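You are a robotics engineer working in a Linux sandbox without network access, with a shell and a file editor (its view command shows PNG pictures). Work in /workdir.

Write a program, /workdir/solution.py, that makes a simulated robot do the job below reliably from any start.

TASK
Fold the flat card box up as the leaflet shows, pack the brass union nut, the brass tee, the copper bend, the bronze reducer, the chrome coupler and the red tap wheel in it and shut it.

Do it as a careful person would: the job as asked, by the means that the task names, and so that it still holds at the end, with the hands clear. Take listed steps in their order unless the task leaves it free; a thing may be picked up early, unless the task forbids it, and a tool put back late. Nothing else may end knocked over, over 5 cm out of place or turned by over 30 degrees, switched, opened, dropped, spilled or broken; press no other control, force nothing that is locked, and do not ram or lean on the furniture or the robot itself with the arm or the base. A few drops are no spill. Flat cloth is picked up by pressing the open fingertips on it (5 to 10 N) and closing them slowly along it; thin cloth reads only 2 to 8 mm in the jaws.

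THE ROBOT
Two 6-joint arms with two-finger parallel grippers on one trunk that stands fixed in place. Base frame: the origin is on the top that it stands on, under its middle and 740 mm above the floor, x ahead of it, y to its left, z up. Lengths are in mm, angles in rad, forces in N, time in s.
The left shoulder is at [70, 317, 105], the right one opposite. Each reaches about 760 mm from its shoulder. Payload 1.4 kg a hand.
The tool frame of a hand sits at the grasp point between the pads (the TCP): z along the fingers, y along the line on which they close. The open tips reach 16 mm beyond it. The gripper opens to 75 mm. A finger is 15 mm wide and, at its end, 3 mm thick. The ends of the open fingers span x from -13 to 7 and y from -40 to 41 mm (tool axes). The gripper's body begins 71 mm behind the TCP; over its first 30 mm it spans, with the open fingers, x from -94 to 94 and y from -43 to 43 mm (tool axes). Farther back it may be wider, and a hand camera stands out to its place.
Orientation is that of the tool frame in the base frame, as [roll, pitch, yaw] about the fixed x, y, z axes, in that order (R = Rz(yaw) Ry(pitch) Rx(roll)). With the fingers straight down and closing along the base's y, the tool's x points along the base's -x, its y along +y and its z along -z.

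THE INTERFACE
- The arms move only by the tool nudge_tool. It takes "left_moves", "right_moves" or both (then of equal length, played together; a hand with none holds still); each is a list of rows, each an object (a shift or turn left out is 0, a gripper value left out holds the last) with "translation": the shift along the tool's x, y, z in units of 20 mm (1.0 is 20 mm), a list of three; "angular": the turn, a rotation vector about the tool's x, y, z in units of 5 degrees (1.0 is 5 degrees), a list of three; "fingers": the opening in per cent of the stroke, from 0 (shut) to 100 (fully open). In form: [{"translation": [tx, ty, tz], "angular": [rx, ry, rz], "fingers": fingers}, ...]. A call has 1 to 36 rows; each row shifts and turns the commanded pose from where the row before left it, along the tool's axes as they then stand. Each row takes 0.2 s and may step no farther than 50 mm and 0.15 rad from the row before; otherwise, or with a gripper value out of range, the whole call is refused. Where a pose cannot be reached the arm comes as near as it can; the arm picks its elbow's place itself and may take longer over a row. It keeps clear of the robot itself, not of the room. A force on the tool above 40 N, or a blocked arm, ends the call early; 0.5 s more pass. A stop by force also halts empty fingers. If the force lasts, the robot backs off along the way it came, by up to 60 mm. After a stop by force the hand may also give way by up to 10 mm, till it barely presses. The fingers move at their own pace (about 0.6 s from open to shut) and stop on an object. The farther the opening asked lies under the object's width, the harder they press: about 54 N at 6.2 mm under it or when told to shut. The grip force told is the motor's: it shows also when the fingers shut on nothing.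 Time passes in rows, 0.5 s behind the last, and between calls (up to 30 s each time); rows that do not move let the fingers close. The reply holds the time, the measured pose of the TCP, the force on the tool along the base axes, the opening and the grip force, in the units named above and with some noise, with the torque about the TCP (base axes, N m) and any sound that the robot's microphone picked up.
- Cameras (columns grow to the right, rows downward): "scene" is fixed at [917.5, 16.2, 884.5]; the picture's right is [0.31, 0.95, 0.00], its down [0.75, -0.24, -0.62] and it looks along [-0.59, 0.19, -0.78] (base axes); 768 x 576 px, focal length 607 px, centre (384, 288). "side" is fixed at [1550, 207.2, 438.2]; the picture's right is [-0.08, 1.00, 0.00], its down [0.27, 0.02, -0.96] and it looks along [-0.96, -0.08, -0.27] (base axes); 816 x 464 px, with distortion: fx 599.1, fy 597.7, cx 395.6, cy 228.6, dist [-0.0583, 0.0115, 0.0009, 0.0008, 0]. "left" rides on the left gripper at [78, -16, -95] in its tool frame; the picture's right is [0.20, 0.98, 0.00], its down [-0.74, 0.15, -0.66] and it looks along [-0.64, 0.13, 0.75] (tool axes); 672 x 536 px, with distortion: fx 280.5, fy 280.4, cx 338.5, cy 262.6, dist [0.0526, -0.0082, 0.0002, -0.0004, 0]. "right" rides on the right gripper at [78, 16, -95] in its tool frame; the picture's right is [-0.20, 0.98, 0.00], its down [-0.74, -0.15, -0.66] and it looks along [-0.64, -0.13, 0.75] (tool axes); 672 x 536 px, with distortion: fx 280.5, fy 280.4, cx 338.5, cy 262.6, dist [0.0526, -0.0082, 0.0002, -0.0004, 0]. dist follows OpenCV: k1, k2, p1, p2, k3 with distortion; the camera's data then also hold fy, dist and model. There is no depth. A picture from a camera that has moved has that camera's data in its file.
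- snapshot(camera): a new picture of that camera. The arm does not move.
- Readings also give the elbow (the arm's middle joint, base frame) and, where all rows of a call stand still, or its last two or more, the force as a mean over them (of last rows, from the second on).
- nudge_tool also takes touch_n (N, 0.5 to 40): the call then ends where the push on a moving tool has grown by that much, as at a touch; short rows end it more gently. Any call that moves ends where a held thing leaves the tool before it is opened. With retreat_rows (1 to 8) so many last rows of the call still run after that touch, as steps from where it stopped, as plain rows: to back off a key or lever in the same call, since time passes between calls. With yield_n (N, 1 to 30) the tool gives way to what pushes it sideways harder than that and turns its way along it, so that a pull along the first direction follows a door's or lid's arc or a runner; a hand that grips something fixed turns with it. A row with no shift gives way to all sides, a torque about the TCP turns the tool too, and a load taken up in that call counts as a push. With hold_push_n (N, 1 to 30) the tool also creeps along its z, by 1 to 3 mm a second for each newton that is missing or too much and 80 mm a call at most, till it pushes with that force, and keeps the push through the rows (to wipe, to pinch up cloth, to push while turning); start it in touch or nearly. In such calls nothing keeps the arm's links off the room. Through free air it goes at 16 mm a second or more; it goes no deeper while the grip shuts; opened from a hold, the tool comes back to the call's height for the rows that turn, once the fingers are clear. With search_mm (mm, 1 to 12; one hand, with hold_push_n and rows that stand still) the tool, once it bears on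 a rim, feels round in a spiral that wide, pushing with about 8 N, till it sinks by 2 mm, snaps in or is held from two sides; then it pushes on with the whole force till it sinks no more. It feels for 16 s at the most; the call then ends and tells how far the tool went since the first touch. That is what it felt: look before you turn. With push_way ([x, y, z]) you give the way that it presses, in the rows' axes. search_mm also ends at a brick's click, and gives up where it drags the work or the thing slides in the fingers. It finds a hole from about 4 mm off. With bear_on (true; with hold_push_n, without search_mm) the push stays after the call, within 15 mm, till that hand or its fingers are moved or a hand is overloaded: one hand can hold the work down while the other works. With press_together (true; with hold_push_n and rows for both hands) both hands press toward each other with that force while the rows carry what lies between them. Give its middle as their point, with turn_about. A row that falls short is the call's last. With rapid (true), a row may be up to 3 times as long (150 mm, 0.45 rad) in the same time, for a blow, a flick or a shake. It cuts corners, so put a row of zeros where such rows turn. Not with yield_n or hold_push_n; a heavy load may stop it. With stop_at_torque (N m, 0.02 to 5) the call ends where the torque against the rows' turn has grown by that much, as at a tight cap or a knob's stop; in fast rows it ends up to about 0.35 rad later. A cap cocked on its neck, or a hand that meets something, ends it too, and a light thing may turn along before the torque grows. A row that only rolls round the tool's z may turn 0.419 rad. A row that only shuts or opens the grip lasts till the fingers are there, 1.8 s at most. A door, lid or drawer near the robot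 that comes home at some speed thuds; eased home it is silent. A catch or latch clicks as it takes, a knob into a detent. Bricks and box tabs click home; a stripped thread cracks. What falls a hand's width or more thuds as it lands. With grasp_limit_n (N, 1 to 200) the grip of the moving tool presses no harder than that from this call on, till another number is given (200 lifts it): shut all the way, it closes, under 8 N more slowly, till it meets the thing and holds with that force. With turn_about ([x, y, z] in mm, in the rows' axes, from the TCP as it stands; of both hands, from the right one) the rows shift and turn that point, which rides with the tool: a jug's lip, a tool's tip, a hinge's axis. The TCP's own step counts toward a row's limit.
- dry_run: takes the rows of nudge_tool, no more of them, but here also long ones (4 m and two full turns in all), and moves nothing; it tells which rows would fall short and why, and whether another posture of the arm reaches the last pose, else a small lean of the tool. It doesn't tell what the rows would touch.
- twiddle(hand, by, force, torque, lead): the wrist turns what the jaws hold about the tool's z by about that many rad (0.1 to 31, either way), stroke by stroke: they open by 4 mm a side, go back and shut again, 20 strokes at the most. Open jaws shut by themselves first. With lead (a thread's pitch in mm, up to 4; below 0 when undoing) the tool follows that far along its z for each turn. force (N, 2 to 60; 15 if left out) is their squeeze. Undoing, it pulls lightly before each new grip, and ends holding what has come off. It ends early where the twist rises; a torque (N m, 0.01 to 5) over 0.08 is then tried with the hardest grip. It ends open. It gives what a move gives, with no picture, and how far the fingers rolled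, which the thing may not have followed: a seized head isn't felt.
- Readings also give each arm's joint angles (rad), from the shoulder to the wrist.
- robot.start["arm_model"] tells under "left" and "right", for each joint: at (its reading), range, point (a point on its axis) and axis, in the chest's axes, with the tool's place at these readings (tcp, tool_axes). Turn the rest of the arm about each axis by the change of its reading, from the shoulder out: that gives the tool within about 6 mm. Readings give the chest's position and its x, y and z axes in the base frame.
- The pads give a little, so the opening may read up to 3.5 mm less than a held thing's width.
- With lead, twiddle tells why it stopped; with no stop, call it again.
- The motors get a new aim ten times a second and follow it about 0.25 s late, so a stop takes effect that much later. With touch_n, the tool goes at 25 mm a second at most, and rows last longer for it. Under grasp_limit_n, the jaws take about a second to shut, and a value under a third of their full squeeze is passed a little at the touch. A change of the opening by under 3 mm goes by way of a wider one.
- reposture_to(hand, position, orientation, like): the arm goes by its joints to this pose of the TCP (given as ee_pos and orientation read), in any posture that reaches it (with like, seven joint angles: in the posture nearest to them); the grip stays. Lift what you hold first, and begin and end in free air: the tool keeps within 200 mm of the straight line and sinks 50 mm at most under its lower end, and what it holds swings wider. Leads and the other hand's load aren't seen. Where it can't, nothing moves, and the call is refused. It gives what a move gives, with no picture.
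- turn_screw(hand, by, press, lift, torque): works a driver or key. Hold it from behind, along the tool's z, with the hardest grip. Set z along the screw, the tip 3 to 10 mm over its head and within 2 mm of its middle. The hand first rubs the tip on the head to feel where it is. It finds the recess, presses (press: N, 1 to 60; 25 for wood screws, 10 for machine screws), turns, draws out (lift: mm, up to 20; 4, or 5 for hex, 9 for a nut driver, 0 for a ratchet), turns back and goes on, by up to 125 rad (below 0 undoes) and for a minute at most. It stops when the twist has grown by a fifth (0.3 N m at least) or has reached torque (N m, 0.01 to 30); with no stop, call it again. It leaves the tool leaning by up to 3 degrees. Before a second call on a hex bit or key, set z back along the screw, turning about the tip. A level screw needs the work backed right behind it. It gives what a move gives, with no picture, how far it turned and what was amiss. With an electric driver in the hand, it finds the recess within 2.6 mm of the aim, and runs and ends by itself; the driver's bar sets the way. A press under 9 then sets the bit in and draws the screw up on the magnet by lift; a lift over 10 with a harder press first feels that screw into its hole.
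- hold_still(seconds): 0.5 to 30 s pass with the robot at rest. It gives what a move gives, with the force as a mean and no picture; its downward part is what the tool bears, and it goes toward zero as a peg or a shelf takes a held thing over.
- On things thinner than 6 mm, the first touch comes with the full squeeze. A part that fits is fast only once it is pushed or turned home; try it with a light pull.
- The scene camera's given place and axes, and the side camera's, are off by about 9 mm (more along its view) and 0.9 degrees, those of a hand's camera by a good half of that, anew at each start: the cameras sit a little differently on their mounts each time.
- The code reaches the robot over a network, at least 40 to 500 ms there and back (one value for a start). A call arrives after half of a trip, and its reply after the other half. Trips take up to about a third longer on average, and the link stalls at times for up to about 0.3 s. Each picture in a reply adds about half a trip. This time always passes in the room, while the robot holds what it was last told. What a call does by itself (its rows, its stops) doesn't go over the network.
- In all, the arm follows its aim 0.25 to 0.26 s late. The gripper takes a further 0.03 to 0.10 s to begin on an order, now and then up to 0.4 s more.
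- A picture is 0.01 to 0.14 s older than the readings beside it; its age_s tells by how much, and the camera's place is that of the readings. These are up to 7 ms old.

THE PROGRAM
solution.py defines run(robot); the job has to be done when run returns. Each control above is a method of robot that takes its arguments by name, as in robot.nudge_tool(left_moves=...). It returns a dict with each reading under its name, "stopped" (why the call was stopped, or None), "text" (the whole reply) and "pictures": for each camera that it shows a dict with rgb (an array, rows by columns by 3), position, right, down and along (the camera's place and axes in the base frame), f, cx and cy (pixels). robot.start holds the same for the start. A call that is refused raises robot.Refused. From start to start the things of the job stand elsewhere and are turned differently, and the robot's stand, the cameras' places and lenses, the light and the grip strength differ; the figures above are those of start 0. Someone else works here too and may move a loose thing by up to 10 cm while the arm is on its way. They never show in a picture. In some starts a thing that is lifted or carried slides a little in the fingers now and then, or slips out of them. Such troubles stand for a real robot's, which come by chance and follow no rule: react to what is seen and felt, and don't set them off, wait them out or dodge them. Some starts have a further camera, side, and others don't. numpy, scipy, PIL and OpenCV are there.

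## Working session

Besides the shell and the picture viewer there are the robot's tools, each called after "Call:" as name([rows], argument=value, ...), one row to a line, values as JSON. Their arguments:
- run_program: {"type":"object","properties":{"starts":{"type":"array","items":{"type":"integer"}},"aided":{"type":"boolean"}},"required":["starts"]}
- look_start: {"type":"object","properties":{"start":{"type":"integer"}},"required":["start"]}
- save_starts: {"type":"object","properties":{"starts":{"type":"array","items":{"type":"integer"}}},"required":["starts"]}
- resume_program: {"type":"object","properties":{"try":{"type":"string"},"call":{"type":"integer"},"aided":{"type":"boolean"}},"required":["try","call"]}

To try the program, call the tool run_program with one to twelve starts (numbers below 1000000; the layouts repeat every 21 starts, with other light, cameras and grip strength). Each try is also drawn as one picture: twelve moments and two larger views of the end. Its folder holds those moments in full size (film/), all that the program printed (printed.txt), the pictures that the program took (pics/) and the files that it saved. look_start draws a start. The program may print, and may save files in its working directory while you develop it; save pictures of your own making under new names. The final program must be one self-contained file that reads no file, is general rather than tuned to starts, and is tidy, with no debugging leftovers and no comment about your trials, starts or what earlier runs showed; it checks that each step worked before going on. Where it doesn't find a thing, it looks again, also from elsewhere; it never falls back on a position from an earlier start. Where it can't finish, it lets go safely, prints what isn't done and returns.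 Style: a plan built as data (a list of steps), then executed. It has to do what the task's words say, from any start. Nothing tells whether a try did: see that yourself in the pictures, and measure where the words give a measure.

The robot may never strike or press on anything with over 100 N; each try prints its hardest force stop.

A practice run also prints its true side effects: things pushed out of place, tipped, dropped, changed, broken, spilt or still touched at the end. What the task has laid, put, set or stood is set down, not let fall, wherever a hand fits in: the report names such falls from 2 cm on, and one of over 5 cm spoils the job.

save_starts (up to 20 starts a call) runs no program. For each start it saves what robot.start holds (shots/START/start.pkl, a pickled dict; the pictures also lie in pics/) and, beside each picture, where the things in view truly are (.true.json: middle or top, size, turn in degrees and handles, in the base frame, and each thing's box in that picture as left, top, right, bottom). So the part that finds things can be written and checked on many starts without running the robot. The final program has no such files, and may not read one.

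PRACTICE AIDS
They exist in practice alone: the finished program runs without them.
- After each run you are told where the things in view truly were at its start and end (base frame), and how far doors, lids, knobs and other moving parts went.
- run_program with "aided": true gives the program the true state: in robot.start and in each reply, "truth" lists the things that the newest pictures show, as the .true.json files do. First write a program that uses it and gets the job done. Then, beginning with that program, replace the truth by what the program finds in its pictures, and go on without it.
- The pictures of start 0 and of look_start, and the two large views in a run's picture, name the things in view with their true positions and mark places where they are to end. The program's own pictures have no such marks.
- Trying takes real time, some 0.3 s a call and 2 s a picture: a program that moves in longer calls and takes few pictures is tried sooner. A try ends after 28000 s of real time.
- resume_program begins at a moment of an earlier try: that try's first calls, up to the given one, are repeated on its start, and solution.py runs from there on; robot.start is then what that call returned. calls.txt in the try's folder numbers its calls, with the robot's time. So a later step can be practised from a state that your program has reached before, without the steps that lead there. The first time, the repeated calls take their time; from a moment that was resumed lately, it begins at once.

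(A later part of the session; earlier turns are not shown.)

```bash
cd /workdir; sed -n 1621,1960p solution.py
```

```text
    others = [[*T[:2, 3], MID_HEIGHT, 19] for other, T in rig.fittings.items() if other != name]
    reach, present = bearing_from(rig, "left", place[:3, 3]), bearing(rig.aim("left")[:3, 1]) - 90
    grasps = []
    for way, width, x, y in FITTINGS[name].grasps:
        heading = reach + wrap(yaw_of(place) + way + 90 - reach, 180)
        for pitch in range(15, 60, 5):
            tip = pose(apply(place, [x, y, MID_HEIGHT]), upright(heading, pitch)) @ shift(4, 0, 6)
            tip[2, 3] = 9
            joints, misses = zip(*(arm.solve(rig.box @ T) for T in (tip, hovering(tip))))
            if max(misses) < 1.5 and min(q[2] for q in joints) > LEAST_BEND:
                room = gap(arm.balls(joints[0], width + 16), np.array(others)) if others else 9
                cost = pitch + 0.2 * abs(heading - reach - 15) + 0.1 * abs(wrap(heading - present)) + 0.3 * width
                cost += 4 * max(-room, 0) + 0.05 * rig.crowding("left", joints[:1], width + 16)
                grasps.append((cost + 30 * rig.missed.count((name, way)), way, tip, width))
                break
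    if not grasps:
        raise Failed(f"the {name} is out of reach")
    return min(grasps, key=itemgetter(0))[1:]


def pick_up(rig, name):
    """Hover over a fitting till it shows where it is expected, then take it; False if it lies in the box."""
    for _ in range(6):
        if name not in rig.fittings:
            search_for(rig, name)
        if in_the_box(rig, name):
            return False
        way, expected, width = grasp_for(rig, name)
        rig.travel("left", hovering(expected), width + 16)
        note_fittings(rig, rig.view("left"), rig.fittings.pop(name), (135, 135))
        if name not in rig.fittings:
            rig.missed.append((name, way))
            continue
        way, tip, width = grasp_for(rig, name)
        if strides(tip, expected, 15, 0.3) < 1:
            break
    else:
        raise Failed(f"the {name} does not stay in one place")
    rig.move(step=14, grip={"left": width + 16}, left=[hovering(tip, 0.4), tip])
    del rig.fittings[name]
    if rig.at("left")[2, 3] < tip[2, 3] + 9.5:
        rig.grip("left", 0)
    if abs(rig.width("left") - width + 1) > 7:
        rig.missed.append((name, way))
        raise Failed(f"the {name} is not between the jaws")
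    rig.carrying = rig.box @ tip
    rig.move(step=15, left=shift(z=39) @ tip)
    return True


def free_slots(rig):
    """The poses for setting a fitting down in the box, those with room first."""
    taken = np.array([(inv(rig.box) @ T)[:2, 3] for T in rig.fittings.values()] + [(999, 999)])
    slots = sorted(SLOTS, key=lambda slot: -min(norm(taken - slot, axis=1).min(), 34))
    return [pose([*slot, 7], upright(-90, 17)) for slot in slots]


def pack(rig, name):
    if rig.holder:
        let_go_of_card(rig)
        park(rig, "right", 32)
    if rig.carrying is None and not pick_up(rig, name):
        return
    width = rig.width("left")
    rig.move(step=35, angle=0.12, left=BESIDE_THE_BOX)
    keep_track(rig, ["left", "scene"])
    for slot in free_slots(rig):
        rig.move(step=35, angle=0.12, left=shift(z=61) @ slot)
        keep_track(rig, ["left"])
        if rig.width("left") < width / 2:
            raise Failed(f"the {name} has slipped out of the jaws")
        rig.move(step=14, left=[shift(z=55) @ slot, shift(z=14) @ slot, (slot, -UP)])
        if rig.at("left")[2, 3] < 16.5:
            break
        rig.move(step=20, left=shift(z=61) @ slot)
    else:
        raise Failed(f"there is no room for the {name}")
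    rig.carrying = None
    rig.grip("left", rig.width("left") + 9)
    rig.move(step=20, left=shift(z=62) @ slot)
    rig.fittings[name] = rig.box @ slot


def packed(rig, names):
    """Whether these fittings show in the box."""
    if rig.carrying is not None:
        return False
    rig.fittings = {name: place for name, place in rig.fittings.items() if name not in names}
    for lookout in OVER_THE_BOX:
        look_into_box(rig, lookout)
        if all(in_the_box(rig, name) for name in names):
            return True
    return False


def pack_the_rest(rig):
    for name in FITTINGS:
        if not in_the_box(rig, name):
            pack(rig, name)


# ---------------------------------------------------------------- shutting the box

ON_LID, ON_FLAP = leaning(0, -90, 36), leaning(0, 90, 12)
BY_FRONT_WALL = pose([0, -73, 41], leaning(0, 90, 45))
LID_STATES = {                  # the angles of back wall, lid and flap
    "open": (25, 6, 55), "fallen back": (46, 12, 55), "upright": (75, 42, 50), "over": (90, 54, 55),
    "sprung back": (80, 62, 35), "ajar": (89, 75, 42), "flap outside": (90, 83, 38),
    "tucked": (90, 83, 96), "shut": (89, 92, 88),
}


def swung(angle):
    """The lid's pose when it and the back wall have together come round by that angle; 180 is shut."""
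    return panel_poses({"back wall": min(angle, 90), "lid": max(angle - 90, 0)})["lid"]


def hooking(angle):
    """The left fingers lie under the lid's far edge."""
    R = leaning(0, -90, np.interp(angle, [0, 25], [52, 45]))
    tip = apply(swung(angle), [0, 243, 0]) + np.interp(angle, [0, 25], [0, 20]) * R[:, 2] + [0, 3, 0]
    return pose(tip, R), np.array([0, -0.5, 0.3])


def pushing(angle, forward=0, moment=None, lift=0):
    """The left fingers press on the lid, in the end near its crease, where they also keep the box from sliding."""
    T, across, lever = swung(angle), -ON_LID[:, 1], np.interp(angle, [100, 140], [98, 68])
    contact = apply(T, [0, 114 + lever, 0]) if angle > 55 else apply(T, [0, 243, 0]) + 20 * ON_LID[:, 2] - 5 * across
    push = (moment or np.interp(angle, [25, 90, 100, 140], [50, 200, 275, 200])) / lever * T[:3, 2] - [0, forward, 0]
    push[2] -= np.interp(angle, [55, 70, 110, 130], [0, 1.2, 1.2, 0])
    return pose(contact + lift * UP - np.interp(angle, [140, 170], [3.5, -3.5]) * across, ON_LID), push


def tucking(y, z, force=0):
    """The shut right fingers push the flap backward."""
    return pose([0, y, z], ON_FLAP), np.array([0, force, 0])


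def lid_fit(rig, views, reach, twist):
    """The box frame, the quality, the angles and the name of the lid's state that fits the views best."""
    fits = []
    for state, angles in LID_STATES.items():
        angles = {**rig.angles, **dict(zip(("back wall", "lid", "flap"), angles))}
        fits.append((*find_box(views, rig.box, angles, reach, twist, finest=0.9), angles, state))
    return max(fits, key=itemgetter(1))


def lid_shows(rig, wanted):
    """Whether the lid shows in one of the wanted states; if it shows in none, the hands are taken out of the way."""
    for _ in range(2):
        views = [rig.view(camera) for camera in ("scene", *HANDS)]
        fit = lid_fit(rig, views, 32, 4)
        if fit[1] < 0.22:
            fit = max(fit, lid_fit(rig, views, 112, 20), key=itemgetter(1))
        if fit[1] > 0.17:
            rig.box, _, rig.angles, state = fit
            return state in wanted
        back_off(rig)
        clear_hands(rig)
    raise GiveUp("the lid is not to be made out")


def swing_lid(rig):
    """The left hand brings the lid over and keeps it there, while the right steadies the box."""
    if rig.angles["back wall"] > 60:
        return bear_on_lid(rig)
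    place_box(rig, FOR_SHUTTING)
    let_go_of_card(rig)
    first = max(rig.angles["back wall"] - 8, 1)
    behind = shift(y=35) @ hooking(first)[0]
    rig.travel("left", shift(z=70) @ behind, 0)
    keep_track(rig, HANDS)
    rig.move(left=behind)
    rig.travel("right", shift(0, -35, 8) @ BY_FRONT_WALL, 0)
    rig.move(step=10, right=BY_FRONT_WALL)
    rig.move(step=12, left=[hooking(a) for a in (first, 8, 16, 25, 35) if a >= first] + [pushing(45), pushing(55)])
    rig.move(step=12, left=[pushing(a) for a in (70, 80, 90, 100, 110, 120, 130, 135, 142)],
             right=(BY_FRONT_WALL, np.array([0, 2, 0])))
    rig.holder = "left"
    rig.move(step=20, right=[shift(0, -42, 10) @ BY_FRONT_WALL, tucking(-112, 72)])


def bear_on_lid(rig):
    """Put the left fingers on a lid that already leans over the box, and the right ones before its flap."""
    if rig.holder != "left":
        now = min(rig.angles["back wall"] + rig.angles["lid"], 160)
        rig.travel("right", tucking(-120, 72)[0], 0)
        rig.travel("left", pushing(now)[0] @ shift(z=-50), 0)
        rig.move(step=10, left=[pushing(angle) for angle in (now, (now + 142) / 2, 142) if angle >= now])
        rig.holder = "left"


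def tuck_flap(rig):
    """The right hand bends the flap till it drops in behind the front wall; the left holds against it."""
    bear_on_lid(rig)
    rig.move(step=8, left=pushing(144), right=tucking(-112, 72))
    for angle in (150, 156):
        sag = np.clip((rig.aim("left") - rig.at("left"))[2, 3], -5, 8)
        rig.move(step=5, left=pushing(angle, lift=sag))
    rig.move(step=4, left=[pushing(156, pull, lift=sag) for pull in (0, 0.5, 1.5, 2)],
             right=[tucking(-89, 72), tucking(-77, 63, 2.5), tucking(-65, 59, 4), tucking(-58, 58, 5)])
    rig.move(step=3, left=[pushing(164, 2, lift=sag), pushing(171, 2, 300, sag)], right=tucking(-58, 57, 5))
    rig.move(step=10, left=pushing(171, 0.5, 300, sag), right=tucking(-112, 72))


def press_lid(rig):
    if rig.angles["flap"] < 80:
        tuck_flap(rig)
    bear_on_lid(rig)
    rig.move(step=3, left=pushing(180, 1, 750))
    rig.wait(4)
    rig.lift_off("left", 90)
    rig.holder = None


# ---------------------------------------------------------------- getting out of trouble

def back_off(rig):
    """Let go of the card and draw both hands out of the work; a fitting stays in the hand."""
    if rig.width("left") < 12:
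        rig.carrying = None
    for hand in HANDS:
        tip, width = rig.at(hand), rig.width(hand)
        with suppress(Failed):
            if hand == "left" and rig.carrying is not None:
                rig.move(left=shift(z=max(70 - tip[2, 3], 0)) @ tip)
            elif tip[2, 3] < 150:
                rig.move(grip={hand: min(width + 16, 75) if width > 1 else 0}, squeeze=FULL_SQUEEZE, **{hand: tip})
                out = tip @ shift(z=-50)
                rig.move(step=15, **{hand: [out, shift(z=max(100 - out[2, 3], 10)) @ out]})
    rig.holder, rig.pinching = None, False


def let_go(rig):
    """Put a fitting back that is still in the hand, and take the hands away."""
    back_off(rig)
    with suppress(Failed):
        if rig.carrying is not None:
            place = inv(rig.box) @ rig.carrying
            rig.move(left=[shift(z=60) @ place, shift(z=12) @ place, place])
            rig.carrying = None
            back_off(rig)
        clear_hands(rig)


def clear_hands(rig):
    for hand in HANDS:
        park(rig, hand, 60)


def hands_clear(rig):
    card = np.pad(apply(rig.box, card_points(rig.angles)), [(0, 0), (0, 1)])
    return all(gap(rig.balls(hand), card) > 20 for hand in HANDS)


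# ---------------------------------------------------------------- the plan

Step = namedtuple("Step", "text action check")


def doing(function, *arguments):
    return lambda rig: function(rig, *arguments)


def showing(places, creases):
    return doing(creases_stand, places, creases)


def side_steps(side):
    places = [side + " flank", side + " corner", "scene"]
    return [Step(f"raise the {side} side", doing(raise_side, side), showing(places, {side + " side": (68, 79, 110)}))]


def ear_steps(side):
    places = [side + " flank", side + " corner", "scene"]
    return [
        Step(f"fold in the {side} back ear", doing(fold_ear, side, 1),
             showing(places, {side + " side": (50, 68, 110), side + " back ear": (86, 98, 130)})),
        Step(f"fold in the {side} front ear", doing(fold_ear, side, -1),
             showing(places, {side + " side": (50, 68, 110), side + " front ear": (60, 80, 110)})),
        Step(f"set the {side} side upright", doing(straighten_side, side), showing(places, {side + " side": (70, 80, 110)})),
    ]


LID = ["left, scene", "by the lid", "right corner"]
PLAN = [
    Step("find the box", find_blank, measured),
    Step("slide it to the table's edge", bring_to_edge, at_edge),
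    Step("measure the arms against it", measure_arms, measured),
    *side_steps("left"), *side_steps("right"), *ear_steps("right"), *ear_steps("left"),
    Step("raise the front wall", raise_front, showing(FRONT, {"front wall": (33, 48, 75)})),
    Step("fold the wall's top over", crease_wall_top, showing(FRONT, {"front wall": (20, 42, 75), "wall top": (38, 52, 90)})),
    Step("fold the inner wall down", fold_inner_wall, inner_wall_down),
    Step("press its tabs into the slots", seat_tabs, front_locked),
    Step("raise the back wall and the lid", doing(lift_lid, (112, 229), 94), showing(LID, {"back wall": (24, 39, 50)})),
    Step("fold in the right wing", doing(crease_wing, "right"), showing(LID, {"back wall": (16, 29, 42), "right wing": (60, 78, 130)})),
    Step("fold in the left wing", doing(crease_wing, "left"), showing(LID, {"back wall": (16, 28, 42), "left wing": (60, 78, 130)})),
    Step("fold in the flap", crease_flap, showing(LID, {"back wall": (0, 16, 40), "flap": (44, 58, 85)})),
    Step("set the right wing upright", doing(press_wing, "right"), showing(LID, {"back wall": (0, 7, 40), "right wing": (86, 93, 130)})),
    Step("set the left wing upright", doing(press_wing, "left"), showing(LID, {"back wall": (0, 6, 40), "left wing": (86, 93, 130)})),
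    Step("raise the lid again", doing(lift_lid, (70, 243), 82), showing(LID, {"back wall": (18, 28, 44)})),
    *[Step(f"pack the {name}", doing(pack, name), doing(packed, [name])) for name in FITTINGS],
    Step("see that all six are in the box", pack_the_rest, doing(packed, FITTINGS)),
    Step("swing the lid over", swing_lid, doing(lid_shows, ["over", "sprung back", "ajar"])),
    Step("tuck the flap in", tuck_flap, doing(lid_shows, ["tucked", "shut"])),
    Step("press the lid home", press_lid, doing(lid_shows, ["shut"])),
    Step("take the hands away", clear_hands, hands_clear),
]
TRIES = 4


def carry_out(rig, step):
    """Do a step till its check passes."""
    for _ in range(TRIES):
        try:
            step.action(rig)
            if step.check(rig):
                return
            print(f"Not yet done: {step.text}.")
        except Failed as trouble:
            print(f"Trouble in the step '{step.text}': {trouble}.")
            back_off(rig)
            with suppress(Failed):
                if step.check(rig):
                    return
    raise GiveUp(f"the step '{step.text}' does not work")


def run(robot):
    rig = Rig(robot)
    for index, step in enumerate(PLAN):
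        try:
            carry_out(rig, step)
        except GiveUp as reason:
            let_go(rig)
            print(f"Stopped, as {reason}. Not done:", "; ".join(left.text for left in PLAN[index:]) + ".")
            return
    print("The box is folded, packed and shut.")
```

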